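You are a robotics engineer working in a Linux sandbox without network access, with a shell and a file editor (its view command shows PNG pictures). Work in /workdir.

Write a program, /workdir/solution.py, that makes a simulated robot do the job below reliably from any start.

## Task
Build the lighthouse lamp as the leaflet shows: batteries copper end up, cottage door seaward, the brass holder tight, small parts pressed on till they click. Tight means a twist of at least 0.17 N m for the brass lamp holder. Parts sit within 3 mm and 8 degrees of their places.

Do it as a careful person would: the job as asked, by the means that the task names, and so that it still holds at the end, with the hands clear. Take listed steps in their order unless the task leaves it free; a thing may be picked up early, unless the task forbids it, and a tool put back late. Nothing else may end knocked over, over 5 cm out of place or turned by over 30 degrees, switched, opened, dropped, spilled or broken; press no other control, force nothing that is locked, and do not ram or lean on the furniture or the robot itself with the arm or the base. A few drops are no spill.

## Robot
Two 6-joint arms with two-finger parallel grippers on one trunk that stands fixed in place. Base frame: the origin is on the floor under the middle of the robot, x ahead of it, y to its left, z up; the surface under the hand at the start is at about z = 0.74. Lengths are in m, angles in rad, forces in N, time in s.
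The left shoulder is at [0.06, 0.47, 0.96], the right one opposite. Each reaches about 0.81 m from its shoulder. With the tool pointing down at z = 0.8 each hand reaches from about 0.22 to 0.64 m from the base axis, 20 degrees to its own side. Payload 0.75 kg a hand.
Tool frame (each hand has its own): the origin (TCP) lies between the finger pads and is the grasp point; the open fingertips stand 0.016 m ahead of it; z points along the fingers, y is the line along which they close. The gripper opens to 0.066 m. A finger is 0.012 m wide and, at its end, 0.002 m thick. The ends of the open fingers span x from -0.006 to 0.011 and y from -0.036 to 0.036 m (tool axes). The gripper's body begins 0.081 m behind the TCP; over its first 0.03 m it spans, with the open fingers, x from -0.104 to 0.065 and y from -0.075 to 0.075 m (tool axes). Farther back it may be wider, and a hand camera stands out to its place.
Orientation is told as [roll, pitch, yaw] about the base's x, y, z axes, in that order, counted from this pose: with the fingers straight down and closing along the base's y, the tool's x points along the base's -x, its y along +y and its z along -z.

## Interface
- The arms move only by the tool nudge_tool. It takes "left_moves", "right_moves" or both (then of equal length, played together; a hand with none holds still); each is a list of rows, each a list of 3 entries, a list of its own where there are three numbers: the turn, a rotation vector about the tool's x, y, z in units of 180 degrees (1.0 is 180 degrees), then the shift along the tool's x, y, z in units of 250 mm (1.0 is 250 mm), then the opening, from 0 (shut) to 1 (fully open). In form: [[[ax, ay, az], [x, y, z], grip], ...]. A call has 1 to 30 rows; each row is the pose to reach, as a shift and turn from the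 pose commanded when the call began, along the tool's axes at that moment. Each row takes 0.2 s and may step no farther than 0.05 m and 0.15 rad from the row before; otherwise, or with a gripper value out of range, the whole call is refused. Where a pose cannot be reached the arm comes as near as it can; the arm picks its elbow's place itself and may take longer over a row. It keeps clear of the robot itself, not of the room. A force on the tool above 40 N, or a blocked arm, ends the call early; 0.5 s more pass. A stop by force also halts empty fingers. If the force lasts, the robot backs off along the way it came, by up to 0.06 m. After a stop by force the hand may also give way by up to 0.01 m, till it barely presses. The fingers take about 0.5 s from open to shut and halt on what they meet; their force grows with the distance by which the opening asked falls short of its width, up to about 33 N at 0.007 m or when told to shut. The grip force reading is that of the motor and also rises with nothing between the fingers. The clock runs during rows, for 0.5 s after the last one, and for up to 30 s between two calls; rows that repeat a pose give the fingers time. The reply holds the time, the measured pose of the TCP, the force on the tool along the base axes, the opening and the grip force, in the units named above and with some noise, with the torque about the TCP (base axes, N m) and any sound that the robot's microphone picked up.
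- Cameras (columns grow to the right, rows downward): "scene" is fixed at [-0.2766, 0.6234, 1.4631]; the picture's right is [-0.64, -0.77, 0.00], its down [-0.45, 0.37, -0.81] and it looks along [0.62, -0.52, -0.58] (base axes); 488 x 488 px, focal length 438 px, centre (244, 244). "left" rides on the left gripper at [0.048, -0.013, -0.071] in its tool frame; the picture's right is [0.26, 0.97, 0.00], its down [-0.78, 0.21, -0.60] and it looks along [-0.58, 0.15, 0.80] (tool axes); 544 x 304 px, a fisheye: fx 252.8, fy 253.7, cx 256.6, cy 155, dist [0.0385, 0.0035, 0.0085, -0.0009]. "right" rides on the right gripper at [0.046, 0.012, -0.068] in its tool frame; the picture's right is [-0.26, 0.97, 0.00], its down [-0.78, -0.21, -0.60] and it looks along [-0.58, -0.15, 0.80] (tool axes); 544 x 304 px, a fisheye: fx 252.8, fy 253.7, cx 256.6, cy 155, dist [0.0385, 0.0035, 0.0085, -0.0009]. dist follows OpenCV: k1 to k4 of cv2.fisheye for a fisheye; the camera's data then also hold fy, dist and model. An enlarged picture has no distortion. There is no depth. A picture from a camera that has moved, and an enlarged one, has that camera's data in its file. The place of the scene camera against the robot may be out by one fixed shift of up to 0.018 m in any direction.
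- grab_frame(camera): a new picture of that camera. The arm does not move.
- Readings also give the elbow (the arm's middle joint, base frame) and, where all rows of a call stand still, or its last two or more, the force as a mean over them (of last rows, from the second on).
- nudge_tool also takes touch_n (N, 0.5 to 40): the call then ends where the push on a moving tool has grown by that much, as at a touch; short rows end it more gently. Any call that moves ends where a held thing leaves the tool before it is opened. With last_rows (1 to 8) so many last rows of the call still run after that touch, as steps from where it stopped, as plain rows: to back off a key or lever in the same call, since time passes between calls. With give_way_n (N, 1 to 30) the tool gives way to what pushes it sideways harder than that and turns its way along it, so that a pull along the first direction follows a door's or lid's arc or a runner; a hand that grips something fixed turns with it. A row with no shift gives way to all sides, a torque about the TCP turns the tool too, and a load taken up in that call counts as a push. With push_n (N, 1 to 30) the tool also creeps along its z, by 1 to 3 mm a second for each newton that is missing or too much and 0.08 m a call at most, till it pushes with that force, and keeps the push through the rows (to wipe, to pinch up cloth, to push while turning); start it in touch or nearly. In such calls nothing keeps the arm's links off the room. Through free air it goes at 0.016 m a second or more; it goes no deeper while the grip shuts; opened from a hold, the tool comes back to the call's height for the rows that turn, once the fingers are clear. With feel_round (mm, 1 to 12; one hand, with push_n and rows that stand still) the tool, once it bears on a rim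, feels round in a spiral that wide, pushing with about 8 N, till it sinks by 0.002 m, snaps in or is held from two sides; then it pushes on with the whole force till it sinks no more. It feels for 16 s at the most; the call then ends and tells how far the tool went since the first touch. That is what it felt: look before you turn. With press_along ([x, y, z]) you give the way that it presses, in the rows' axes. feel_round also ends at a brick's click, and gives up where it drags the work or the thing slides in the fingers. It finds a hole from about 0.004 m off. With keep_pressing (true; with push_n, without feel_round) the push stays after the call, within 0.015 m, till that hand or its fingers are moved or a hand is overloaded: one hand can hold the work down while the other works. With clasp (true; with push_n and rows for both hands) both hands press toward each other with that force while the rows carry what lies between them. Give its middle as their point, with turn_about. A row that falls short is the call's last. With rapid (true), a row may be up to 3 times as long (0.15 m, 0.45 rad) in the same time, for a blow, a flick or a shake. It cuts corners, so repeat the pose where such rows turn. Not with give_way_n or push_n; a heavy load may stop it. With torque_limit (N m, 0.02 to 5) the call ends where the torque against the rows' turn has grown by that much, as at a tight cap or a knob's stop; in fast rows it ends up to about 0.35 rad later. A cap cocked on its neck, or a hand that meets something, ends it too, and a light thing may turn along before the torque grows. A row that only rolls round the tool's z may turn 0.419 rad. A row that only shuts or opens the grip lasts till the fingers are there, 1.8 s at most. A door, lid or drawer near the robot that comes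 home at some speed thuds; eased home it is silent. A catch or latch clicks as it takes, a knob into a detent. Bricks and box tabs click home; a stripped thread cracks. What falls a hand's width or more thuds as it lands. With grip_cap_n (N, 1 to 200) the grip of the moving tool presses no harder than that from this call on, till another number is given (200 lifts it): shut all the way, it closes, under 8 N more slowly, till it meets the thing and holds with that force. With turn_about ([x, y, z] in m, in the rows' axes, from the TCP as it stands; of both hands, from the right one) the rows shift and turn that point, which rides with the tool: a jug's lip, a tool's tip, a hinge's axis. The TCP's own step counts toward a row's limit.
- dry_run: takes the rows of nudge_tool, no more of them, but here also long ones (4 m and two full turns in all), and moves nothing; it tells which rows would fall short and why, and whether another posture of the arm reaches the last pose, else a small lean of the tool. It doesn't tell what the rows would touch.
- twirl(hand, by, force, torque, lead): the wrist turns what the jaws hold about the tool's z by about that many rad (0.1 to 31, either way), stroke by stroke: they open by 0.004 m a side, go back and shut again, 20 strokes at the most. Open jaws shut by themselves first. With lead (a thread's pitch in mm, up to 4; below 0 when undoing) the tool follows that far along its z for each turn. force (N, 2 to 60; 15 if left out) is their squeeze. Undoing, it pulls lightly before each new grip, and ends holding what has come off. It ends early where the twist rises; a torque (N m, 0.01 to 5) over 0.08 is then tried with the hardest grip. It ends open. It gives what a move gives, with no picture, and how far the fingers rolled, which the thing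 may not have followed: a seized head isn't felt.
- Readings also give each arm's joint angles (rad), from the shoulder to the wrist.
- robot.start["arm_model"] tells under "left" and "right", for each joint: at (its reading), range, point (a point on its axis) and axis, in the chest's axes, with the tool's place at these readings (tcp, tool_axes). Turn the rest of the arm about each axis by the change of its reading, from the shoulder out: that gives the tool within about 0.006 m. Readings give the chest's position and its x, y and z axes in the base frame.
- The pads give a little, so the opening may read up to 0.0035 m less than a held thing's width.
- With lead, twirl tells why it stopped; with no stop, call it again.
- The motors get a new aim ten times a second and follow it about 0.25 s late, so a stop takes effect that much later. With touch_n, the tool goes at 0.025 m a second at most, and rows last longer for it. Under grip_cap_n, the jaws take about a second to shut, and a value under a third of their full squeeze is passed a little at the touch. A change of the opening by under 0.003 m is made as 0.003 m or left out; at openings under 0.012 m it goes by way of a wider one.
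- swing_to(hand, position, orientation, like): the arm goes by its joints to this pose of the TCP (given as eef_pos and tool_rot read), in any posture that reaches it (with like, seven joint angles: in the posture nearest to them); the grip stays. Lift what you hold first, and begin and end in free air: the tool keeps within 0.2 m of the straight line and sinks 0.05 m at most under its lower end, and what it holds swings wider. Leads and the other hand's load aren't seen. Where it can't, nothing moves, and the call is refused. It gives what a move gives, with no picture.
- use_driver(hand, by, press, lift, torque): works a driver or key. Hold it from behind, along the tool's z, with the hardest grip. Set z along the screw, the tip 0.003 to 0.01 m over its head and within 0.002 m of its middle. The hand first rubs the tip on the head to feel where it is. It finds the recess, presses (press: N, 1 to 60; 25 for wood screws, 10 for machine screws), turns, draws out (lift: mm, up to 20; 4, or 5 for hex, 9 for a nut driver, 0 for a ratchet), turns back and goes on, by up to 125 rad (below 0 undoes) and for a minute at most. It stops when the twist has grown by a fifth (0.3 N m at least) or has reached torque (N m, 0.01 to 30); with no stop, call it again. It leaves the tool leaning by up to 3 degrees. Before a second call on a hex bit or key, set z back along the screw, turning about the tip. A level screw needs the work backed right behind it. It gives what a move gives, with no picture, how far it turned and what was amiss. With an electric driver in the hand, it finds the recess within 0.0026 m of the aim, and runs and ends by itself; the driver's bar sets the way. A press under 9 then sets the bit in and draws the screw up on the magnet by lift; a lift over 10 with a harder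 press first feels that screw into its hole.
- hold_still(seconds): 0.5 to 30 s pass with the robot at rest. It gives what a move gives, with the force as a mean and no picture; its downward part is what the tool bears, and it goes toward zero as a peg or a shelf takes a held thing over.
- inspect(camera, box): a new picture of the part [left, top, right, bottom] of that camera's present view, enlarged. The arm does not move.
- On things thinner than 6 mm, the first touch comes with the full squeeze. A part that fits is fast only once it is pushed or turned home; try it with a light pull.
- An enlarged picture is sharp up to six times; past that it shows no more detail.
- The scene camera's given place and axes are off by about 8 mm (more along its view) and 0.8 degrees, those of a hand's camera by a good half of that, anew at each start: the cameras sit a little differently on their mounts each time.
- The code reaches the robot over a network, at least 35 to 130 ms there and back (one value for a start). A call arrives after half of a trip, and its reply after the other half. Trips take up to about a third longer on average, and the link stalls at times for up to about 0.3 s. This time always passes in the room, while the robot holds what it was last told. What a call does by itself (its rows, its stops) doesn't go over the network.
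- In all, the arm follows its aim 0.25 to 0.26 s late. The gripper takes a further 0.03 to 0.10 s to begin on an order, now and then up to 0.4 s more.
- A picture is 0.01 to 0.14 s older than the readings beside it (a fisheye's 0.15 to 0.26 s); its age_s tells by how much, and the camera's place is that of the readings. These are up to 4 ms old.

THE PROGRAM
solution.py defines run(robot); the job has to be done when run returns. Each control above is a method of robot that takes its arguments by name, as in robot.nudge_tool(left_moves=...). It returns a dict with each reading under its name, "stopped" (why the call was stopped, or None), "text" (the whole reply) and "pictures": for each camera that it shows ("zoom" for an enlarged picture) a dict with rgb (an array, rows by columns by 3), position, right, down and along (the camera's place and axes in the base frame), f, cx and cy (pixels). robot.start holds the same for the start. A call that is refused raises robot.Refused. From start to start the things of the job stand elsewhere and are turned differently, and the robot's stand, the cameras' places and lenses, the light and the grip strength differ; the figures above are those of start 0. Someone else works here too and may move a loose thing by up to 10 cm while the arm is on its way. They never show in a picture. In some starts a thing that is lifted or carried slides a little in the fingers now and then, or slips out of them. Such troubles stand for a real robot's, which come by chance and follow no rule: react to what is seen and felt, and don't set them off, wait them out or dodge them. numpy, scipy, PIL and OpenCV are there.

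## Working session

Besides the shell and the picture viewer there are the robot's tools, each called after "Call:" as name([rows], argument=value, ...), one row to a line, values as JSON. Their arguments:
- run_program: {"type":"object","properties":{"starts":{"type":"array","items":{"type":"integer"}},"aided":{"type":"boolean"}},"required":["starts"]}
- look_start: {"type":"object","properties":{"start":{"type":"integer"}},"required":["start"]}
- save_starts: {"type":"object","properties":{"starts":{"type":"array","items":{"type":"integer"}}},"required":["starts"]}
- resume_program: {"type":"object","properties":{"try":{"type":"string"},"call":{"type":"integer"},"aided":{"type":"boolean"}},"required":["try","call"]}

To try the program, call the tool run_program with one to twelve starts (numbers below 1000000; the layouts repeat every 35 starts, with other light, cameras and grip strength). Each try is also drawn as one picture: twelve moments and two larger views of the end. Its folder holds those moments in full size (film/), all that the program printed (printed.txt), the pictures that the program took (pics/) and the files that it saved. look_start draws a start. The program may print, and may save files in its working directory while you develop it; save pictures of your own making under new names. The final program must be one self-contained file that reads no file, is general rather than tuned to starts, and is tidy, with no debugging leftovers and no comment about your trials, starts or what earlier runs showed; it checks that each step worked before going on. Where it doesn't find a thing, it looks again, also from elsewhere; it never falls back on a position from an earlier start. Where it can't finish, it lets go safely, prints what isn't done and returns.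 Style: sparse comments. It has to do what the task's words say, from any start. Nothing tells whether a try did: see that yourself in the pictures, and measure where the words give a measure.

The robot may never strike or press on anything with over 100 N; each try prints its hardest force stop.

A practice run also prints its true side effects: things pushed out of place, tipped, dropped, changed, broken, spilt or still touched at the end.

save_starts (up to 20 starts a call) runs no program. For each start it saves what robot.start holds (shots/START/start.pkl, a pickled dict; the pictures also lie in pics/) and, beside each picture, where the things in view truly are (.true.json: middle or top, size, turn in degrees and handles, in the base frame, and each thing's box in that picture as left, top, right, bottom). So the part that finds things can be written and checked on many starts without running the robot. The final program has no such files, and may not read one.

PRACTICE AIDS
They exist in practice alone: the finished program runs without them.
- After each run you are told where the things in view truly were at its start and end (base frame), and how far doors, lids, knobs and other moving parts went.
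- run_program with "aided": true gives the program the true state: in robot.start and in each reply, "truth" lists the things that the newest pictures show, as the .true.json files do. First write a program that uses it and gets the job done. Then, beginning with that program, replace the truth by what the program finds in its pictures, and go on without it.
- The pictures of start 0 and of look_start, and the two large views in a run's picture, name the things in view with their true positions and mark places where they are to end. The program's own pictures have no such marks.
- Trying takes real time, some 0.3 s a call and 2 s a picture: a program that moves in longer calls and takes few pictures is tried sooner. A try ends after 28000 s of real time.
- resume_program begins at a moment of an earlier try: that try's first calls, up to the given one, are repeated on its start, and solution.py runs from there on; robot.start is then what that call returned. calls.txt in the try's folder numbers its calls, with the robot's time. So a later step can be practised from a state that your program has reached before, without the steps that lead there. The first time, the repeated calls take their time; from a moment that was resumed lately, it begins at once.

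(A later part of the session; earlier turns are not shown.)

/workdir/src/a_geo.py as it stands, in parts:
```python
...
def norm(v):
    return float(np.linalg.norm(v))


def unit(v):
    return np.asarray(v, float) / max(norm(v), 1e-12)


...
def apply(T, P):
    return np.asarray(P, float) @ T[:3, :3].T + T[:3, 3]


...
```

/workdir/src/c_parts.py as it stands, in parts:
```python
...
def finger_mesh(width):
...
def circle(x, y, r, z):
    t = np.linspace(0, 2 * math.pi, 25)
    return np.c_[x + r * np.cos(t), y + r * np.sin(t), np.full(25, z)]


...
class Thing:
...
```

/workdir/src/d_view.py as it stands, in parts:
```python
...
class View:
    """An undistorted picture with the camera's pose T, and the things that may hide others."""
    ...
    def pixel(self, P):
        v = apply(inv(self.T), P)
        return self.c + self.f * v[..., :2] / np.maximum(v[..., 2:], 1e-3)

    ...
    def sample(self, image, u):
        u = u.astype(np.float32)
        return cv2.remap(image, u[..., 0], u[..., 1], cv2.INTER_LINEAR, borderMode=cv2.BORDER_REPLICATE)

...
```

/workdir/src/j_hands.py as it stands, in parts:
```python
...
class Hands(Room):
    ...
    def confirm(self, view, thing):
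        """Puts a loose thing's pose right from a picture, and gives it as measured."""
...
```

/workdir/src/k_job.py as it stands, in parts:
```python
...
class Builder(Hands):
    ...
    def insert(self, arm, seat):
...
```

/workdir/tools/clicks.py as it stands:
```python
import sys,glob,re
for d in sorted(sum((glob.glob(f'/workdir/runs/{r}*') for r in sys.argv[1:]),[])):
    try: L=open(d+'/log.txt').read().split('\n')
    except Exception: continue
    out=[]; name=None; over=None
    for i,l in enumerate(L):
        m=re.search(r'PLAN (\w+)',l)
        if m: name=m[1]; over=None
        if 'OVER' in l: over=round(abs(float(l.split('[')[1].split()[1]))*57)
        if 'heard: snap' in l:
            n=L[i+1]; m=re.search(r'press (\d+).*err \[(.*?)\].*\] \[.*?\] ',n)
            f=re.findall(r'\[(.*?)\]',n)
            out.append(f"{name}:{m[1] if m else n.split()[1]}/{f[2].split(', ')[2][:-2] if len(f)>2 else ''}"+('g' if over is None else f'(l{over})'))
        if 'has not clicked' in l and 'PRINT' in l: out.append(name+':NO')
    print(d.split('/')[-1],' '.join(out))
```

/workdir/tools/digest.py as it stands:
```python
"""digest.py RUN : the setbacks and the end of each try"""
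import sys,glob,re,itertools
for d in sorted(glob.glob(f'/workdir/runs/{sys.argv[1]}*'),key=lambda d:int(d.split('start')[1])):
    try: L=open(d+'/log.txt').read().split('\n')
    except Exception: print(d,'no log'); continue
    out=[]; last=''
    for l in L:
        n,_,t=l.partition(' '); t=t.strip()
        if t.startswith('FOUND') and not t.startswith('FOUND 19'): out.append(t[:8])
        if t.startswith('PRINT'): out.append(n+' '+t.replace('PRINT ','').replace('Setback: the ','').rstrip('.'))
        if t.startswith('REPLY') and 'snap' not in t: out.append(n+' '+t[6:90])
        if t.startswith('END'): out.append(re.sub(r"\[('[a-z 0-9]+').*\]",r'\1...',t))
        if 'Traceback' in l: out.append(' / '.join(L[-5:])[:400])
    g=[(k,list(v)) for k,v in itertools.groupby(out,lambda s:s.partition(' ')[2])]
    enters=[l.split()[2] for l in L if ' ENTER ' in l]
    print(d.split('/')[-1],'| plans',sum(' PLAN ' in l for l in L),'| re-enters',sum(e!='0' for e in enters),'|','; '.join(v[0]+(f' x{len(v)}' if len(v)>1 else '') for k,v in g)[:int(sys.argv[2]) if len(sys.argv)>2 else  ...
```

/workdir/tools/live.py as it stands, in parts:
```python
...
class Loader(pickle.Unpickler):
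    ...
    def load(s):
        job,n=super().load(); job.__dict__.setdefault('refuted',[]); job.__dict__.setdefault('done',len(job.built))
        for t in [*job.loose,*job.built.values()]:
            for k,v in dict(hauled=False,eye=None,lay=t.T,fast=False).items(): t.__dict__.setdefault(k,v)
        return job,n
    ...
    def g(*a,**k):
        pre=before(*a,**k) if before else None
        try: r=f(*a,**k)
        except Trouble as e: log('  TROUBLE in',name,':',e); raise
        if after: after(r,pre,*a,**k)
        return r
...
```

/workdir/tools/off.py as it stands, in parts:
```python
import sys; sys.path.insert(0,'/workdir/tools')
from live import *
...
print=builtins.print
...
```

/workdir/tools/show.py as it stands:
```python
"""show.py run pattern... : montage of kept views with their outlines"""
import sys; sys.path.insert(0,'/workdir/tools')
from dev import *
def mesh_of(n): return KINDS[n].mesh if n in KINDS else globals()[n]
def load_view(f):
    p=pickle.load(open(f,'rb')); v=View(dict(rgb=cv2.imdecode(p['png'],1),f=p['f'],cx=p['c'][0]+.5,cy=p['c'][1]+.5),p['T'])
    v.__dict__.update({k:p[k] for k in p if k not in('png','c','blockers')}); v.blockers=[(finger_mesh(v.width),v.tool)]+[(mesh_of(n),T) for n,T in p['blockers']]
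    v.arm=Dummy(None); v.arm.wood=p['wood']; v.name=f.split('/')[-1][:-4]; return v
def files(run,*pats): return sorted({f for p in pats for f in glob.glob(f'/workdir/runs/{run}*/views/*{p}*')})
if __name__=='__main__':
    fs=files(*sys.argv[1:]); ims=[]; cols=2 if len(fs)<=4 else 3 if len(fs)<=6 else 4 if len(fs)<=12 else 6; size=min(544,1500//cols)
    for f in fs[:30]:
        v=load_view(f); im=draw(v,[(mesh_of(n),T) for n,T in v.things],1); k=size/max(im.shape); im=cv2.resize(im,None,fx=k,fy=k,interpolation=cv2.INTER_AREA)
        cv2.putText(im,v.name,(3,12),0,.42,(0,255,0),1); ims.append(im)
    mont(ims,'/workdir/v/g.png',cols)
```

Call:
run_program(starts=[9,10,11,12,13,14,15,16,17])

```text
start 9: the program ran to its end; ended at 2104 s after 1134 calls; force stops 0; side effects: none; picture: runs/041_start9/film.png
truly, at the start (base frame, m): tower ring middle [0.346, 0.387, 0.754], turned -48.0 degrees; tower ring middle [0.285, 0.125, 0.754], turned 177.0 degrees; tower ring middle [0.428, 0.607, 0.754], turned 67.0 degrees; tower ring middle [0.518, 0.464, 0.754], turned -114.0 degrees; tower ring middle [0.496, 0.294, 0.754], turned 84.0 degrees; night light battery middle [0.618, 0.094, 0.765], turned 15.0 degrees; night light battery middle [0.299, -0.238, 0.765], turned 156.0 degrees; night light battery middle [0.282, 0.063, 0.765], turned -11.0 degrees; lighthouse gallery middle [0.3, 0.594, 0.749], turned 40.0 degrees; lantern glass middle [0.574, 0.574, 0.767], turned -44.0 degrees; lantern dome middle [0.328, 0.288, 0.759], turned 60.0 degrees; toy cottage middle [0.705, -0.168, 0.769], turned 108.0 degrees; cottage roof middle [0.482, -0.363, 0.758], turned 39.0 degrees; brass lamp holder middle [0.622, 0.345, 0.751], turned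 163.0 degrees; night light bulb middle [0.444, -0.151, 0.748], turned 32.0 degrees; brass finial middle [0.368, 0.52, 0.747], turned 149.0 degrees
truly, at the end (base frame, m): tower ring middle [0.346, 0.387, 0.754], turned -48.0 degrees; tower ring middle [0.285, 0.125, 0.754], turned 177.0 degrees; tower ring middle [0.428, 0.607, 0.754], turned 67.0 degrees; tower ring middle [0.518, 0.464, 0.754], turned -114.0 degrees; tower ring middle [0.496, 0.294, 0.754], turned 84.0 degrees; night light battery middle [0.483, 0.055, 0.787], turned 96.0 degrees; lighthouse gallery middle [0.3, 0.594, 0.749], turned 40.0 degrees; lantern glass middle [0.574, 0.574, 0.767], turned -44.0 degrees; lantern dome middle [0.328, 0.288, 0.759], turned 60.0 degrees; toy cottage middle [0.485, 0.055, 0.791], turned -90.0 degrees; cottage roof middle [0.485, 0.054, 0.832], turned -90.0 degrees; brass lamp holder middle [0.622, 0.345, 0.751], turned 163.0 degrees; night light bulb middle [0.444, -0.151, 0.748], turned 32.0 degrees; brass finial middle [0.368, 0.52, 0.747], turned 149.0 degrees; toy buoy middle [0.414, 0.112, 0.777], turned -163.0 degrees; chimney pot middle [0.359, -0.299, 0.748], turned 156.0 degrees

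start 10: the program ran to its end; ended at 1561 s after 843 calls; force stops 0; side effects: none; picture: runs/041_start10/film.png
truly, at the start (base frame, m): tower ring middle [0.32, 0.129, 0.754], turned 32.0 degrees; tower ring middle [0.34, 0.393, 0.754], turned 1.0 degrees; tower ring middle [0.604, 0.224, 0.754], turned 53.0 degrees; tower ring middle [0.356, 0.221, 0.754], turned -149.0 degrees; tower ring middle [0.26, 0.221, 0.754], turned -56.0 degrees; night light battery middle [0.423, -0.217, 0.765], turned -63.0 degrees; night light battery middle [0.404, -0.348, 0.765], turned 163.0 degrees; night light battery middle [0.567, -0.403, 0.765], turned -171.0 degrees; lighthouse gallery middle [0.539, -0.047, 0.749], turned 138.0 degrees; lantern glass middle [0.312, 0.321, 0.767], turned -104.0 degrees; lantern dome middle [0.405, 0.32, 0.759], turned -10.0 degrees; toy cottage middle [0.292, -0.251, 0.769], turned -82.0 degrees; cottage roof middle [0.254, -0.4, 0.758], turned 87.0 degrees; brass lamp holder middle [0.229, -0.043, 0.751], turned -81.0 degrees; night light bulb middle [0.481, -0.47, 0.748], turned 140.0 degrees; brass finial middle [0.442, 0.229, 0.747], turned -23.0 degrees
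truly, at the end (base frame, m): tower ring middle [0.429, 0.008, 0.782], turned 93.0 degrees; tower ring middle [0.43, 0.009, 0.804], turned -3.0 degrees; tower ring middle [0.43, 0.009, 0.826], turned 24.0 degrees; tower ring middle [0.43, 0.009, 0.848], turned -29.0 degrees; tower ring middle [0.429, 0.009, 0.87], turned 71.0 degrees; night light battery middle [0.434, -0.072, 0.787], turned -95.0 degrees; night light battery middle [0.434, -0.094, 0.787], turned -68.0 degrees; lighthouse gallery middle [0.429, 0.009, 0.887], turned 43.0 degrees; lantern glass middle [0.429, 0.008, 0.917], turned 2.0 degrees; lantern dome middle [0.43, 0.008, 0.956], turned 71.0 degrees; toy cottage middle [0.434, -0.094, 0.791], turned -90.0 degrees; cottage roof middle [0.433, -0.095, 0.832], turned -90.0 degrees; brass lamp holder middle [0.429, 0.008, 0.901], turned 53.0 degrees; night light bulb middle [0.429, 0.008, 0.919], turned -71.0 degrees; brass finial middle [0.43, 0.008, 0.977], turned -178.0 degrees; toy buoy middle [0.365, -0.035, 0.777], turned -158.0 degrees

start 11: the program ran to its end; ended at 1544 s after 848 calls; force stops 0; side effects: none; picture: runs/041_start11/film.png
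truly, at the start (base frame, m): tower ring middle [0.544, 0.111, 0.754], turned -47.0 degrees; tower ring middle [0.264, 0.314, 0.754], turned -96.0 degrees; tower ring middle [0.455, 0.468, 0.754], turned -137.0 degrees; tower ring middle [0.323, 0.151, 0.754], turned -72.0 degrees; tower ring middle [0.298, 0.443, 0.754], turned -63.0 degrees; night light battery middle [0.335, -0.308, 0.765], turned 177.0 degrees; night light battery middle [0.599, -0.154, 0.765], turned -139.0 degrees; night light battery middle [0.253, -0.191, 0.765], turned 101.0 degrees; lighthouse gallery middle [0.24, 0.013, 0.749], turned 129.0 degrees; lantern glass middle [0.51, 0.231, 0.767], turned 7.0 degrees; lantern dome middle [0.243, 0.121, 0.759], turned -34.0 degrees; toy cottage middle [0.403, -0.19, 0.769], turned -118.0 degrees; cottage roof middle [0.618, -0.386, 0.758], turned -121.0 degrees; brass lamp holder middle [0.362, 0.495, 0.751], turned 51.0 degrees; night light bulb middle [0.52, -0.075, 0.748], turned 13.0 degrees; brass finial middle [0.345, 0.258, 0.747], turned -25.0 degrees
truly, at the end (base frame, m): tower ring middle [0.433, 0.058, 0.782], turned -56.0 degrees; tower ring middle [0.433, 0.058, 0.804], turned -60.0 degrees; tower ring middle [0.432, 0.058, 0.826], turned 0.0 degrees; tower ring middle [0.432, 0.059, 0.848], turned 171.0 degrees; tower ring middle [0.433, 0.059, 0.87], turned 125.0 degrees; night light battery middle [0.436, -0.066, 0.787], turned -52.0 degrees; night light battery middle [0.437, -0.022, 0.787], turned -127.0 degrees; night light battery middle [0.438, -0.044, 0.787], turned 35.0 degrees; lighthouse gallery middle [0.433, 0.059, 0.887], turned -113.0 degrees; lantern glass middle [0.433, 0.06, 0.917], turned -81.0 degrees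; lantern dome middle [0.432, 0.06, 0.956], turned 96.0 degrees; toy cottage middle [0.437, -0.044, 0.791], turned -91.0 degrees; cottage roof middle [0.437, -0.044, 0.832], turned -91.0 degrees; brass lamp holder middle [0.433, 0.059, 0.901], turned -154.0 degrees; night light bulb middle [0.433, 0.059, 0.919], turned -70.0 degrees; brass finial middle [0.432, 0.06, 0.977], turned -172.0 degrees

start 12: the program ran to its end; ended at 689 s after 379 calls; force stops 0; side effects: none; picture: runs/041_start12/film.png
truly, at the start (base frame, m): tower ring middle [0.488, 0.326, 0.754], turned -64.0 degrees; tower ring middle [0.255, 0.191, 0.754], turned 150.0 degrees; tower ring middle [0.58, 0.505, 0.754], turned -77.0 degrees; tower ring middle [0.487, 0.411, 0.754], turned -75.0 degrees; tower ring middle [0.387, 0.375, 0.754], turned -2.0 degrees; night light battery middle [0.422, -0.182, 0.765], turned -53.0 degrees; night light battery middle [0.688, -0.208, 0.765], turned -50.0 degrees; night light battery middle [0.449, -0.027, 0.765], turned 102.0 degrees; lighthouse gallery middle [0.407, 0.456, 0.749], turned 107.0 degrees; lantern glass middle [0.27, 0.345, 0.767], turned 92.0 degrees; lantern dome middle [0.328, 0.653, 0.759], turned 179.0 degrees; toy cottage middle [0.26, 0.053, 0.769], turned -110.0 degrees; cottage roof middle [0.314, -0.151, 0.758], turned 116.0 degrees; brass lamp holder middle [0.321, 0.494, 0.751], turned 156.0 degrees; night light bulb middle [0.6, -0.214, 0.748], turned 68.0 degrees; brass finial middle [0.499, 0.009, 0.747], turned 68.0 degrees
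truly, at the end (base frame, m): tower ring middle [0.488, 0.326, 0.754], turned -64.0 degrees; tower ring middle [0.255, 0.191, 0.754], turned 150.0 degrees; tower ring middle [0.58, 0.505, 0.754], turned -77.0 degrees; tower ring middle [0.487, 0.411, 0.754], turned -75.0 degrees; tower ring middle [0.387, 0.375, 0.754], turned -2.0 degrees; night light battery middle [0.434, 0.104, 0.787], turned 81.0 degrees; night light battery middle [0.433, 0.081, 0.787], turned 15.0 degrees; night light battery middle [0.433, 0.127, 0.787], turned -179.0 degrees; lighthouse gallery middle [0.407, 0.456, 0.749], turned 107.0 degrees; lantern glass middle [0.27, 0.345, 0.767], turned 92.0 degrees; lantern dome middle [0.328, 0.653, 0.759], turned 179.0 degrees; toy cottage middle [0.26, 0.053, 0.769], turned -110.0 degrees; cottage roof middle [0.314, -0.151, 0.758], turned 116.0 degrees; brass lamp holder middle [0.321, 0.494, 0.751], turned 156.0 degrees; night light bulb middle [0.6, -0.214, 0.748], turned 68.0 degrees; brass finial middle [0.499, 0.009, 0.747], turned 68.0 degrees

start 13: the program ran to its end; ended at 1756 s after 950 calls; force stops 0; side effects: none; picture: runs/041_start13/film.png
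truly, at the start (base frame, m): tower ring middle [0.405, 0.264, 0.754], turned -40.0 degrees; tower ring middle [0.341, 0.064, 0.754], turned -38.0 degrees; tower ring middle [0.242, 0.193, 0.754], turned -129.0 degrees; tower ring middle [0.32, 0.198, 0.754], turned -171.0 degrees; tower ring middle [0.232, 0.069, 0.754], turned 50.0 degrees; night light battery middle [0.368, -0.399, 0.765], turned 145.0 degrees; night light battery middle [0.441, -0.492, 0.765], turned 160.0 degrees; night light battery middle [0.549, -0.199, 0.765], turned -161.0 degrees; lighthouse gallery middle [0.535, 0.116, 0.749], turned 59.0 degrees; lantern glass middle [0.433, 0.133, 0.767], turned 133.0 degrees; lantern dome middle [0.271, 0.394, 0.759], turned -106.0 degrees; toy cottage middle [0.4, -0.306, 0.769], turned -14.0 degrees; cottage roof middle [0.241, -0.281, 0.758], turned 154.0 degrees; brass lamp holder middle [0.225, 0.263, 0.751], turned 2.0 degrees; night light bulb middle [0.274, -0.163, 0.748], turned 15.0 degrees; brass finial middle [0.303, -0.03, 0.747], turned -51.0 degrees
truly, at the end (base frame, m): tower ring middle [0.423, -0.039, 0.782], turned -9.0 degrees; tower ring middle [0.424, -0.037, 0.804], turned -159.0 degrees; tower ring middle [0.424, -0.036, 0.826], turned -39.0 degrees; tower ring middle [0.423, -0.037, 0.848], turned -72.0 degrees; tower ring middle [0.424, -0.038, 0.87], turned -173.0 degrees; night light battery middle [0.429, -0.14, 0.787], turned -91.0 degrees; night light battery middle [0.43, -0.162, 0.787], turned -38.0 degrees; lighthouse gallery middle [0.423, -0.038, 0.887], turned 84.0 degrees; lantern glass middle [0.423, -0.038, 0.917], turned -167.0 degrees; lantern dome middle [0.423, -0.037, 0.956], turned -18.0 degrees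; toy cottage middle [0.43, -0.14, 0.791], turned -90.0 degrees; cottage roof middle [0.43, -0.139, 0.832], turned 90.0 degrees; brass lamp holder middle [0.424, -0.039, 0.901], turned 128.0 degrees; night light bulb middle [0.424, -0.039, 0.919], turned 170.0 degrees; brass finial middle [0.423, -0.037, 0.977], turned -163.0 degrees; toy buoy middle [0.36, -0.082, 0.777], turned 45.0 degrees

start 14: the program ran to its end; ended at 1493 s after 806 calls; force stops 0; side effects: none; picture: runs/041_start14/film.png
truly, at the start (base frame, m): tower ring middle [0.37, 0.175, 0.754], turned -90.0 degrees; tower ring middle [0.249, -0.107, 0.754], turned -15.0 degrees; tower ring middle [0.214, 0.144, 0.754], turned -61.0 degrees; tower ring middle [0.54, 0.043, 0.754], turned -96.0 degrees; tower ring middle [0.523, 0.295, 0.754], turned 109.0 degrees; night light battery middle [0.393, -0.368, 0.765], turned 124.0 degrees; night light battery middle [0.266, -0.289, 0.765], turned 141.0 degrees; night light battery middle [0.61, -0.198, 0.765], turned 120.0 degrees; lighthouse gallery middle [0.547, 0.378, 0.749], turned -76.0 degrees; lantern glass middle [0.247, 0.301, 0.767], turned 80.0 degrees; lantern dome middle [0.338, 0.343, 0.759], turned 94.0 degrees; toy cottage middle [0.38, -0.182, 0.769], turned -59.0 degrees; cottage roof middle [0.697, -0.317, 0.758], turned 71.0 degrees; night light bulb middle [0.481, -0.39, 0.748], turned -6.0 degrees; brass finial middle [0.549, 0.144, 0.747], turned 53.0 degrees; toy buoy middle [0.284, 0.221, 0.748], turned 177.0 degrees
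truly, at the end (base frame, m): tower ring middle [0.427, 0.059, 0.782], turned -64.0 degrees; tower ring middle [0.427, 0.059, 0.804], turned -170.0 degrees; tower ring middle [0.427, 0.06, 0.826], turned 141.0 degrees; tower ring middle [0.426, 0.06, 0.848], turned -34.0 degrees; tower ring middle [0.426, 0.06, 0.87], turned -164.0 degrees; night light battery middle [0.435, -0.022, 0.787], turned 134.0 degrees; lighthouse gallery middle [0.427, 0.059, 0.887], turned 106.0 degrees; lantern glass middle [0.426, 0.06, 0.917], turned -160.0 degrees; lantern dome middle [0.426, 0.06, 0.956], turned -76.0 degrees; toy cottage middle [0.436, -0.044, 0.791], turned -88.0 degrees; cottage roof middle [0.435, -0.044, 0.832], turned 92.0 degrees; brass lamp holder middle [0.427, 0.058, 0.901], turned -44.0 degrees; night light bulb middle [0.427, 0.058, 0.919], turned -78.0 degrees; brass finial middle [0.426, 0.06, 0.977], turned 76.0 degrees; toy buoy middle [0.365, 0.013, 0.777], turned -29.0 degrees; chimney pot middle [0.435, -0.044, 0.853], turned 159.0 degrees

start 15: the program ran to its end; ended at 1459 s after 810 calls; force stops 0; side effects: none; picture: runs/041_start15/film.png
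truly, at the start (base frame, m): tower ring middle [0.444, 0.36, 0.754], turned -1.0 degrees; tower ring middle [0.237, 0.065, 0.754], turned 87.0 degrees; tower ring middle [0.303, 0.292, 0.754], turned -6.0 degrees; tower ring middle [0.217, 0.307, 0.754], turned -81.0 degrees; tower ring middle [0.491, 0.159, 0.754], turned 155.0 degrees; night light battery middle [0.269, -0.181, 0.765], turned -94.0 degrees; night light battery middle [0.382, -0.244, 0.765], turned 177.0 degrees; night light battery middle [0.488, 0.087, 0.765], turned 66.0 degrees; lighthouse gallery middle [0.326, 0.492, 0.749], turned -177.0 degrees; lantern glass middle [0.45, 0.522, 0.767], turned 174.0 degrees; lantern dome middle [0.22, 0.164, 0.759], turned 171.0 degrees; toy cottage middle [0.625, -0.221, 0.769], turned 173.0 degrees; cottage roof middle [0.294, -0.417, 0.758], turned 145.0 degrees; brass lamp holder middle [0.433, 0.275, 0.751], turned -77.0 degrees; night light bulb middle [0.495, -0.326, 0.748], turned -53.0 degrees; brass finial middle [0.257, -0.022, 0.747], turned 44.0 degrees
truly, at the end (base frame, m): tower ring middle [0.376, 0.109, 0.782], turned -3.0 degrees; tower ring middle [0.376, 0.11, 0.804], turned -84.0 degrees; tower ring middle [0.376, 0.11, 0.826], turned 15.0 degrees; tower ring middle [0.375, 0.11, 0.848], turned -39.0 degrees; tower ring middle [0.375, 0.11, 0.87], turned 106.0 degrees; night light battery middle [0.385, 0.007, 0.787], turned 167.0 degrees; night light battery middle [0.385, -0.015, 0.787], turned -62.0 degrees; night light battery middle [0.385, 0.029, 0.787], turned 163.0 degrees; lighthouse gallery middle [0.376, 0.11, 0.887], turned 174.0 degrees; lantern glass middle [0.375, 0.111, 0.917], turned -122.0 degrees; lantern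 dome middle [0.375, 0.112, 0.956], turned -118.0 degrees; toy cottage middle [0.386, 0.008, 0.791], turned -88.0 degrees; cottage roof middle [0.386, 0.009, 0.832], turned 92.0 degrees; brass lamp holder middle [0.376, 0.109, 0.901], turned -53.0 degrees; night light bulb middle [0.376, 0.109, 0.919], turned -77.0 degrees; brass finial middle [0.375, 0.112, 0.977], turned 180.0 degrees

start 16: the program ran to its end; ended at 1505 s after 852 calls; force stops 0; side effects: none; picture: runs/041_start16/film.png
truly, at the start (base frame, m): tower ring middle [0.29, 0.145, 0.754], turned -168.0 degrees; tower ring middle [0.264, 0.325, 0.754], turned 73.0 degrees; tower ring middle [0.713, 0.324, 0.754], turned 71.0 degrees; tower ring middle [0.367, 0.293, 0.754], turned -125.0 degrees; tower ring middle [0.529, 0.494, 0.754], turned -82.0 degrees; night light battery middle [0.499, -0.301, 0.765], turned -178.0 degrees; night light battery middle [0.436, -0.09, 0.765], turned -160.0 degrees; night light battery middle [0.63, -0.121, 0.765], turned 26.0 degrees; lighthouse gallery middle [0.621, 0.255, 0.749], turned -169.0 degrees; lantern glass middle [0.447, 0.328, 0.767], turned -167.0 degrees; lantern dome middle [0.341, 0.438, 0.759], turned -98.0 degrees; toy cottage middle [0.363, -0.348, 0.769], turned -79.0 degrees; cottage roof middle [0.427, -0.2, 0.758], turned 22.0 degrees; brass lamp holder middle [0.515, -0.093, 0.751], turned -34.0 degrees; night light bulb middle [0.572, -0.107, 0.748], turned -31.0 degrees; brass finial middle [0.331, 0.052, 0.747], turned -173.0 degrees
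truly, at the end (base frame, m): tower ring middle [0.476, 0.109, 0.782], turned -118.0 degrees; tower ring middle [0.474, 0.109, 0.804], turned 123.0 degrees; tower ring middle [0.475, 0.109, 0.826], turned -8.0 degrees; tower ring middle [0.474, 0.11, 0.848], turned -41.0 degrees; tower ring middle [0.475, 0.109, 0.87], turned 82.0 degrees; night light battery middle [0.483, 0.028, 0.787], turned 146.0 degrees; night light battery middle [0.483, 0.006, 0.787], turned 81.0 degrees; lighthouse gallery middle [0.475, 0.109, 0.887], turned 166.0 degrees; lantern glass middle [0.475, 0.109, 0.917], turned -65.0 degrees; lantern dome middle [0.474, 0.11, 0.956], turned -5.0 degrees; toy cottage middle [0.483, 0.006, 0.791], turned -89.0 degrees; cottage roof middle [0.483, 0.006, 0.832], turned 91.0 degrees; brass lamp holder middle [0.476, 0.108, 0.901], turned -85.0 degrees; night light bulb middle [0.476, 0.108, 0.919], turned -140.0 degrees; brass finial middle [0.474, 0.11, 0.977], turned -159.0 degrees; toy buoy middle [0.413, 0.063, 0.777], turned 74.0 degrees

start 17: the program ran to its end; ended at 1557 s after 856 calls; force stops 0; side effects: none; picture: runs/041_start17/film.png
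truly, at the start (base frame, m): tower ring middle [0.518, 0.128, 0.754], turned -146.0 degrees; tower ring middle [0.381, 0.132, 0.754], turned 5.0 degrees; tower ring middle [0.401, 0.388, 0.754], turned -27.0 degrees; tower ring middle [0.547, 0.012, 0.754], turned -42.0 degrees; tower ring middle [0.242, 0.251, 0.754], turned -141.0 degrees; night light battery middle [0.449, -0.301, 0.765], turned -174.0 degrees; night light battery middle [0.362, -0.363, 0.765], turned 20.0 degrees; night light battery middle [0.215, -0.428, 0.765], turned 2.0 degrees; lighthouse gallery middle [0.504, 0.43, 0.749], turned 76.0 degrees; lantern glass middle [0.402, 0.283, 0.767], turned -140.0 degrees; lantern dome middle [0.241, 0.139, 0.759], turned 175.0 degrees; toy cottage middle [0.351, -0.277, 0.769], turned -35.0 degrees; cottage roof middle [0.351, -0.492, 0.758], turned -167.0 degrees; brass lamp holder middle [0.494, -0.191, 0.751], turned 6.0 degrees; night light bulb middle [0.567, -0.139, 0.748], turned -96.0 degrees; brass finial middle [0.271, -0.343, 0.747], turned -63.0 degrees
truly, at the end (base frame, m): tower ring middle [0.428, 0.011, 0.782], turned -159.0 degrees; tower ring middle [0.428, 0.011, 0.804], turned 126.0 degrees; tower ring middle [0.428, 0.011, 0.826], turned -6.0 degrees; tower ring middle [0.428, 0.012, 0.848], turned -53.0 degrees; tower ring middle [0.428, 0.012, 0.87], turned -19.0 degrees; night light battery middle [0.438, -0.069, 0.787], turned 174.0 degrees; lighthouse gallery middle [0.429, 0.012, 0.887], turned 158.0 degrees; lantern glass middle [0.428, 0.012, 0.917], turned 91.0 degrees; lantern dome middle [0.428, 0.012, 0.956], turned -63.0 degrees; toy cottage middle [0.439, -0.09, 0.791], turned -87.0 degrees; cottage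 roof middle [0.439, -0.09, 0.832], turned 93.0 degrees; brass lamp holder middle [0.429, 0.011, 0.901], turned -70.0 degrees; night light bulb middle [0.429, 0.011, 0.919], turned -75.0 degrees; brass finial middle [0.428, 0.012, 0.977], turned 148.0 degrees; toy buoy middle [0.367, -0.037, 0.777], turned 154.0 degrees; chimney pot middle [0.439, -0.09, 0.853], turned -88.0 degrees
```

```bash
cd /workdir; python3 tools/digest.py 041 900; python3 tools/clicks.py 041
```

```text
041_start9 | plans 23 | re-enters 84 | 212 buoy has moved; 394 chimney does not go in x12; END 'chimney'... 2539 s real 159 s cpu 394 MB
041_start10 | plans 23 | re-enters 2 | 212 buoy has moved; 821 finial is not seen in its place; END [] 2538 s real 139 s cpu 384 MB
041_start11 | plans 23 | re-enters 2 | 232 buoy has moved; END [] 2394 s real 151 s cpu 384 MB
041_start12 | plans 18 | re-enters 0 | 199 buoy has moved; 257 boat is not seen in its place; 267 boat is not where it was; 282 cottage was missed x10; END 'boat'... 771 s real 111 s cpu 396 MB
041_start13 | plans 24 | re-enters 6 | 304 cottage is not where it was; END [] 2690 s real 177 s cpu 403 MB
041_start14 | plans 24 | re-enters 0 | 210 buoy has moved; END [] 2404 s real 140 s cpu 357 MB
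041_start15 | plans 23 | re-enters 1 | 199 buoy has moved; 789 nudge_tool None heard: pop; 805 nudge_tool stopped in row 3 (left hand): the held thing left the tool; the commanded; 805 left arm was held up; END [] 2466 s real 164 s cpu 386 MB
041_start16 | plans 20 | re-enters 5 | END [] 2445 s real 142 s cpu 359 MB
041_start17 | plans 25 | re-enters 1 | 193 buoy has moved; 804 finial is not where it was x2; END [] 2604 s real 144 s cpu 374 MB
041_start10 buoy:sink/3g boat:8/5g chimney:12/14g bulb:16/17g finial:24/29(l19)
041_start11 buoy:4/6g boat:8/7g chimney:14/18(l5) bulb:20/20g finial:12/15g
041_start12 buoy:8/8g
041_start13 buoy:4/7g boat:4/4g chimney:12/14g bulb:16/18g finial:12/16g
041_start14 buoy:4/7g boat:8/10g chimney:16/18g bulb:20/21g finial:24/29(l10)
041_start15 buoy:4/4g boat:8/7g chimney:16/19g bulb:20/22g finial:20/24g finial:24/24(l5)
041_start16 buoy:8/11g boat:4/3g chimney:12/15g bulb:20/23g finial:20/22g
041_start17 buoy:sink/1g boat:12/11g chimney:20/21g bulb:16/20g finial:19/21(l19)
041_start9 buoy:12/13g boat:sink/3g
```

```bash
cd /workdir; awk '/PLAN chimney/{f=1} f{print; n++} n>48{exit}' runs/041_start9/log.txt | cut -c1-150; grep -n "refit chimney" runs/041_start9/log.txt | head -4; python3 tools/show.py 041_start9 '03[2-5]*chimney'
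```

```text
335 PLAN chimney [375.0, -171.0, 748.0] 91 right lean -31 halt None 0.1s
337   refit chimney 0.96 [-0.3, 1.1, 0.4] [-0.8, -0.0, -0.2]
342     line z 41.0 err [-1.0, -0.8, -1.7] [-0.2, 0.2, 0.2] [2.0, 1.0, -3.0]
343   hold 0.87 131 w 14.0 [-0.3, 0.1, 0.5] [-0.4, -1.8, -0.4] at [2.4, 0.1, 13.5] lean -30
345   hold 0.85 162 w 14.0 [0.0, -0.0, 0.3] [-0.3, 1.4, 0.1] at [2.4, 0.1, 13.8] lean 58
346   base 0.91 11 [-1.0, -0.1, 0.6] [-0.0, -0.0, 0.1]
347     line z 142.4 err [-0.5, 0.5, -2.1] [-0.1, 0.2, 0.1] [-0.0, -0.0, 1.0]
348   hold 0.86 133 w 14.0 [-0.0, -0.0, -0.0] [-0.0, -0.5, -0.2] at [2.4, 0.1, 13.8] lean 59
348   base 0.92 12 [-1.3, -0.5, 0.3] [-0.1, -0.0, 0.1]
349     line z 133.5 err [-0.7, 0.4, -2.4] [-0.3, -0.1, 0.3] [1.0, 1.0, 2.0]
350     line z 133.0 err [-1.2, 0.6, -0.3] [0.1, 0.2, 0.0] [3.0, 5.0, -2.0]
351     line z 132.5 err [-1.4, -0.4, -0.2] [-0.1, 0.1, 0.1] [2.0, 5.0, -2.0]
352     line z 132.0 err [0.9, 1.0, 2.7] [0.1, -0.3, 0.0] [-2.0, -3.0, 1.0]
353     sink z 126.5 err [1.6, -0.4, 4.5] [-0.0, -0.7, 0.1] [-1.0, -1.0, 7.0]
353   ENTER 0 False [1.6, -0.4, 8.1] [-0.0, -0.7, 0.1] [-1.0, -1.0, 7.0]
354     line z 142.5 err [0.1, -1.2, 3.1] [0.4, -0.3, -0.6] [1.0, 2.0, -2.0]
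355   hold 0.86 163 w 14.0 [0.0, 0.0, 0.0] [-0.2, 0.5, 0.0] at [2.4, 0.1, 13.8] lean 59
355   base 0.92 12 [1.0, 0.3, 0.3] [0.0, -0.0, -0.0]
356     line z 133.4 err [0.6, -2.3, -1.3] [-0.1, 0.0, -0.5] [-0.0, -0.0, 1.0]
357     line z 132.9 err [0.1, -2.4, -1.8] [-0.2, 0.1, -0.4] [-1.0, -1.0, 1.0]
358     line z 132.4 err [0.9, 1.2, 1.7] [-0.2, -0.2, 0.4] [-2.0, -4.0, 1.0]
359     line z 131.9 err [1.3, 0.0, 0.2] [0.1, -0.1, -0.1] [0.0, 0.0, 1.0]
360     sink z 126.4 err [1.4, 0.7, 4.4] [0.1, -0.7, 0.1] [-0.0, -1.0, 8.0]
360   ENTER 1 False [1.1, 0.4, 8.0] [0.1, -0.7, 0.1] [-0.0, -1.0, 8.0]
361     line z 142.4 err [0.1, 2.8, 0.3] [-0.1, 0.2, -0.0] [0.0, 1.0, -2.0]
362   hold 0.86 133 w 14.0 [-0.0, 0.0, -0.2] [-0.2, -1.3, -0.3] at [2.4, 0.1, 13.6] lean 59
362   base 0.9 13 [0.4, 0.4, 0.6] [-0.1, -0.0, 0.0]
363     line z 133.5 err [0.9, 2.6, 3.3] [0.4, -0.1, 0.2] [-1.0, -2.0, 1.0]
364     line z 133.0 err [-0.3, -0.3, -1.7] [-0.0, -0.2, 0.2] [1.0, 2.0, 3.0]
365     sink z 126.5 err [2.2, 2.0, 4.6] [0.6, -0.4, 0.1] [0.0, 2.0, 5.0]
365   ENTER 2 False [2.3, 2.7, 8.2] [0.6, -0.4, 0.1] [0.0, 2.0, 5.0]
366     line z 142.5 err [-1.1, -1.2, -2.0] [0.1, 0.3, 0.1] [3.0, 5.0, -2.0]
367   hold 0.87 168 w 14.0 [-0.0, -0.0, 0.2] [-0.3, 1.2, 0.1] at [2.4, 0.1, 13.8] lean 58
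367   base 0.88 12 [1.0, -0.6, 0.3] [-0.0, -0.0, 0.0]
368     line z 133.4 err [-2.0, -2.2, -2.6] [-0.4, 0.5, -0.1] [-1.0, -2.0, 1.0]
369     line z 132.9 err [-0.5, -0.4, 1.0] [0.2, -0.2, -0.3] [-1.0, -3.0, 1.0]
370     sink z 126.4 err [2.5, 3.0, 4.3] [0.1, -0.8, 0.4] [-1.0, 0.0, 5.0]
370   ENTER 3 False [3.0, 2.3, 7.9] [0.1, -0.8, 0.4] [-1.0, 0.0, 5.0]
371     line z 142.4 err [-0.1, -1.1, 1.0] [0.1, 0.0, 0.2] [2.0, 4.0, -2.0]
372   hold 0.84 129 w 14.0 [0.0, 0.0, -0.1] [-0.1, -0.2, -0.2] at [2.4, 0.1, 13.7] lean 59
372   base 0.95 11 [0.4, -0.1, 0.2] [-0.0, -0.0, 0.0]
373     line z 133.4 err [1.8, 0.6, 2.7] [0.2, -0.2, -0.2] [-3.0, -4.0, 1.0]
374     line z 132.9 err [0.2, -0.4, -0.2] [-0.0, -0.0, -0.0] [-0.0, 1.0, 1.0]
375     sink z 126.4 err [0.7, 0.7, 4.5] [-0.3, -0.6, 0.3] [-3.0, -4.0, 7.0]
375   ENTER 4 False [-0.3, 0.9, 8.1] [-0.3, -0.6, 0.3] [-3.0, -4.0, 7.0]
376     line z 142.4 err [1.5, 2.6, 1.5] [-0.1, -0.1, -0.1] [1.0, 1.0, -2.0]
377   hold 0.84 130 w 14.0 [-0.0, 0.0, -0.1] [-0.1, -0.1, -0.1] at [2.4, 0.1, 13.6] lean 59
377   base 0.86 9 [1.0, 0.4, 0.5] [-0.0, 0.0, 0.0]
378     line z 133.4 err [1.2, 1.4, -0.0] [-0.1, -0.3, 0.3] [-1.0, -0.0, 1.0]
180:335   refit chimney 0.74 [-0.4, -3.0, 1.2] [0.6, 0.0, 1.6]
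182:337   refit chimney 0.96 [-0.3, 1.1, 0.4] [-0.8, -0.0, -0.2]
260:407   refit chimney 0.91 [1.5, 2.8, 0.5] [-0.1, 0.1, 0.1]
332:470   refit chimney 0.93 [0.8, 0.8, 0.2] [-0.0, -0.1, 0.4]
```

View /workdir/v/g.png

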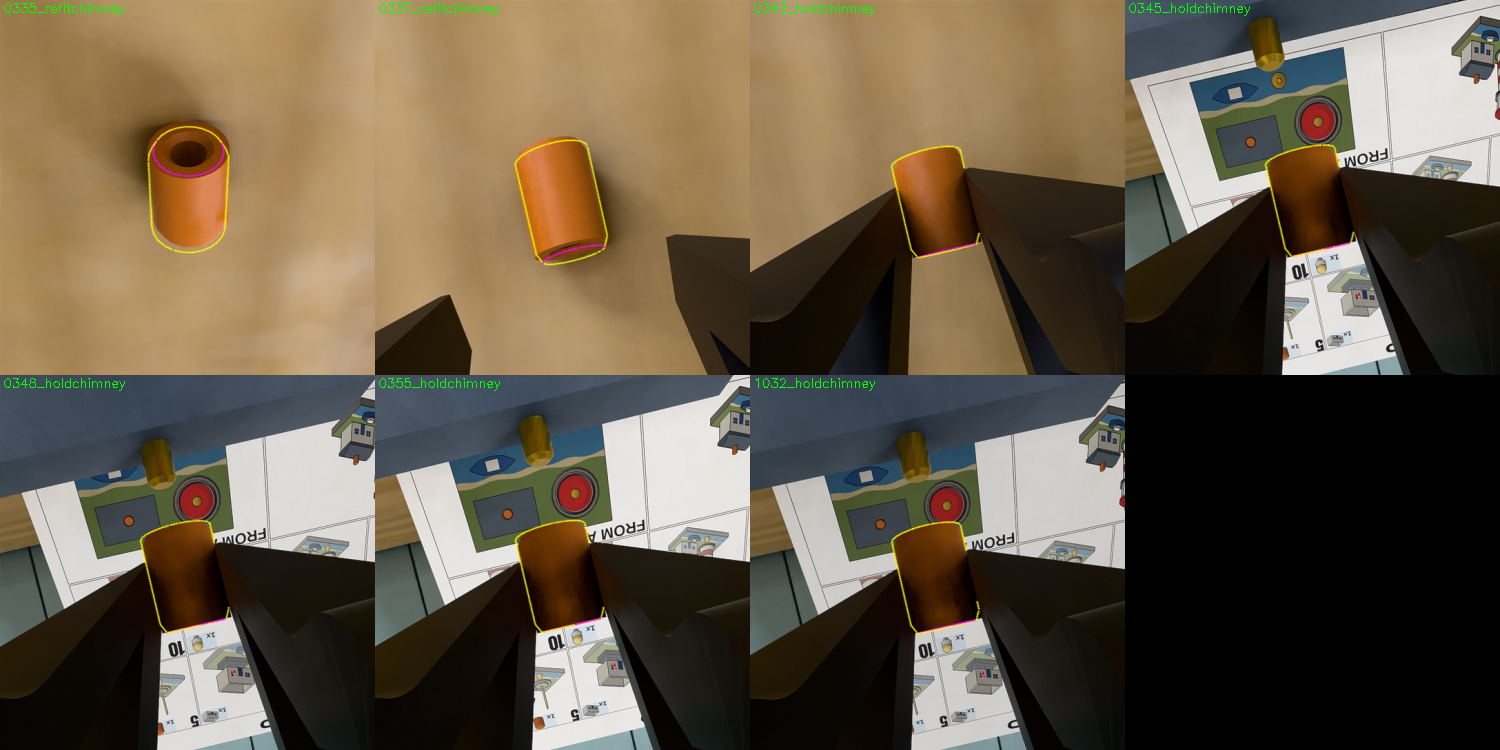

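```bash
cd /workdir; cat >> tools/off.py <<'EOF'
class Stub: pass
def loadv(f):
    p=pickle.load(open(f,'rb')); v=View(dict(rgb=cv2.imdecode(p['png'],1),f=p['f'],cx=p['c'][0]+.5,cy=p['c'][1]+.5),p['T'])
    v.blockers=[(finger_mesh(p['width']),p['tool'])]+[((KINDS[n].mesh if n in KINDS else globals()[n]),T) for n,T in p['blockers']]
    v.arm=Stub(); v.arm.wood=p['wood']; v.tool=p['tool']; return v,p
def confirm_off(v,kind,T):
    h=Hands.__new__(Hands); th=Thing(kind,T); h.loose=[th]; h.refuted=[]; Hands.confirm.__wrapped__(h,v,th); return th
EOF
cat > exp/ends.py <<'EOF'
import sys; sys.path.insert(0,'/workdir/tools')
from off import *
name=sys.argv[1]; ims=[]
for d in sorted(glob.glob('/workdir/runs/0[34]*')):
    fs=sorted(glob.glob(d+f'/views/*refit{name}*'))
    if not fs: continue
    v,p=loadv(fs[0]); th=confirm_off(v,KINDS[name],p['things'][0][1])
    mark,normal,plain,half=MARKS[name]; eye=unit(v.T[:3,3]-th.middle)
    T=max(th.T,th.T@half,key=lambda T:eye@T[:3,:3]@normal)
    u=v.pixel(apply(T,[mark,plain])); t=v.sample(v.tones,u[None])[0,:,0]
    sc=[Fit(v,th.mesh,X,[.001]*3+[.01]*3,(6,4,3)).score for X in (T,T@half)]
    print(d[-14:],round(th.quality,2),'cos',round(eye@T[:3,:3]@normal,2),t.round(),(t[0]/t[1]).round(2),np.round(sc,2))
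    im=v.rgb[...,::-1].copy()
    for x in u: cv2.circle(im,tuple(int(a) for a in x),2,(0,255,0),-1)
    c=v.pixel(th.middle).astype(int); r=int(1.3*th.mesh.radius*v.f/norm(v.T[:3,3]-th.middle)); im=cv2.resize(cv2.getRectSubPix(im,(2*r,2*r),tuple(map(float,c))),(180,180)); cv2.putText(im,d[-12:],(3,12),0,.4,(255,255,255)); ims.append(im)
ims+=[ims[0]*0]*(-len(ims)%8)
cv2.imwrite('/workdir/v/g.png',np.vstack([np.hstack(ims[i:i+8]) for i in range(0,len(ims),8)]))
EOF
python3 exp/ends.py cottage; python3 exp/ends.py chimney
```

```text
uns/038_start1 0.83 cos 0.8 [ 61. 138.] 0.44 [0.98 0.98]
uns/038_start2 0.91 cos 0.69 [ 66. 152.] 0.44 [1. 1.]
uns/038_start4 0.8 cos 0.8 [ 56. 133.] 0.42 [0.9 0.9]
uns/038_start6 0.91 cos 0.78 [104.  99.] 1.05 [0.93 0.93]
uns/040_start1 0.86 cos 0.69 [ 64. 144.] 0.44 [1. 1.]
uns/040_start2 0.99 cos 0.68 [108.  99.] 1.09 [1. 1.]
uns/040_start7 0.94 cos 0.69 [91. 87.] 1.05 [0.97 0.98]
uns/040_start8 0.94 cos 0.8 [99. 88.] 1.12 [0.99 0.99]
ns/041_start10 0.98 cos 0.77 [140. 123.] 1.14 [0.99 0.99]
ns/041_start11 0.94 cos 0.71 [119. 118.] 1.01 [0.98 0.97]
ns/041_start12 0.9 cos 0.46 [115. 105.] 1.1 [0.92 0.92]
ns/041_start13 0.81 cos 0.99 [163. 162.] 1.0 [0.82 0.79]
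ns/041_start14 0.9 cos 0.7 [ 74. 173.] 0.43 [0.99 0.99]
ns/041_start15 0.98 cos 0.8 [151. 141.] 1.07 [0.87 0.87]
ns/041_start16 0.9 cos 0.7 [ 73. 163.] 0.45 [1. 1.]
ns/041_start17 0.87 cos 0.71 [ 74. 157.] 0.47 [0.98 0.99]
uns/041_start9 1.0 cos 0.7 [169. 164.] 1.03 [1.   0.99]
uns/038_start1 0.99 cos 0.71 [53. 52.] 1.02 [0.57 0.99]
uns/038_start2 0.95 cos 0.79 [26. 58.] 0.45 [0.96 0.76]
uns/038_start4 0.98 cos 0.71 [58. 58.] 1.0 [0.54 0.99]
uns/038_start6 0.92 cos 0.83 [10. 50.] 0.2 [0.95 0.35]
uns/040_start1 0.98 cos 0.82 [47. 47.] 1.01 [0.59 0.98]
uns/040_start2 1.0 cos 0.08 [116. 117.] 0.99 [0.92 1.  ]
uns/040_start7 0.99 cos 0.82 [46. 47.] 0.98 [0.36 0.99]
uns/040_start8 0.72 cos 0.7 [100.  66.] 1.52 [0.39 0.64]
ns/041_start10 0.99 cos 0.71 [33. 65.] 0.52 [0.99 0.71]
ns/041_start11 0.98 cos 0.82 [57. 57.] 1.01 [0.4  0.98]
ns/041_start13 0.95 cos 0.83 [31. 68.] 0.45 [0.96 0.83]
ns/041_start14 0.96 cos 0.71 [39. 75.] 0.52 [0.97 0.47]
ns/041_start15 0.98 cos 0.82 [55. 54.] 1.02 [0.35 0.98]
ns/041_start16 0.99 cos 0.39 [61. 59.] 1.04 [0.73 1.  ]
ns/041_start17 0.97 cos 0.71 [32. 71.] 0.45 [0.99 0.7 ]
uns/041_start9 0.74 cos 0.7 [70. 59.] 1.18 [0.48 0.77]
```

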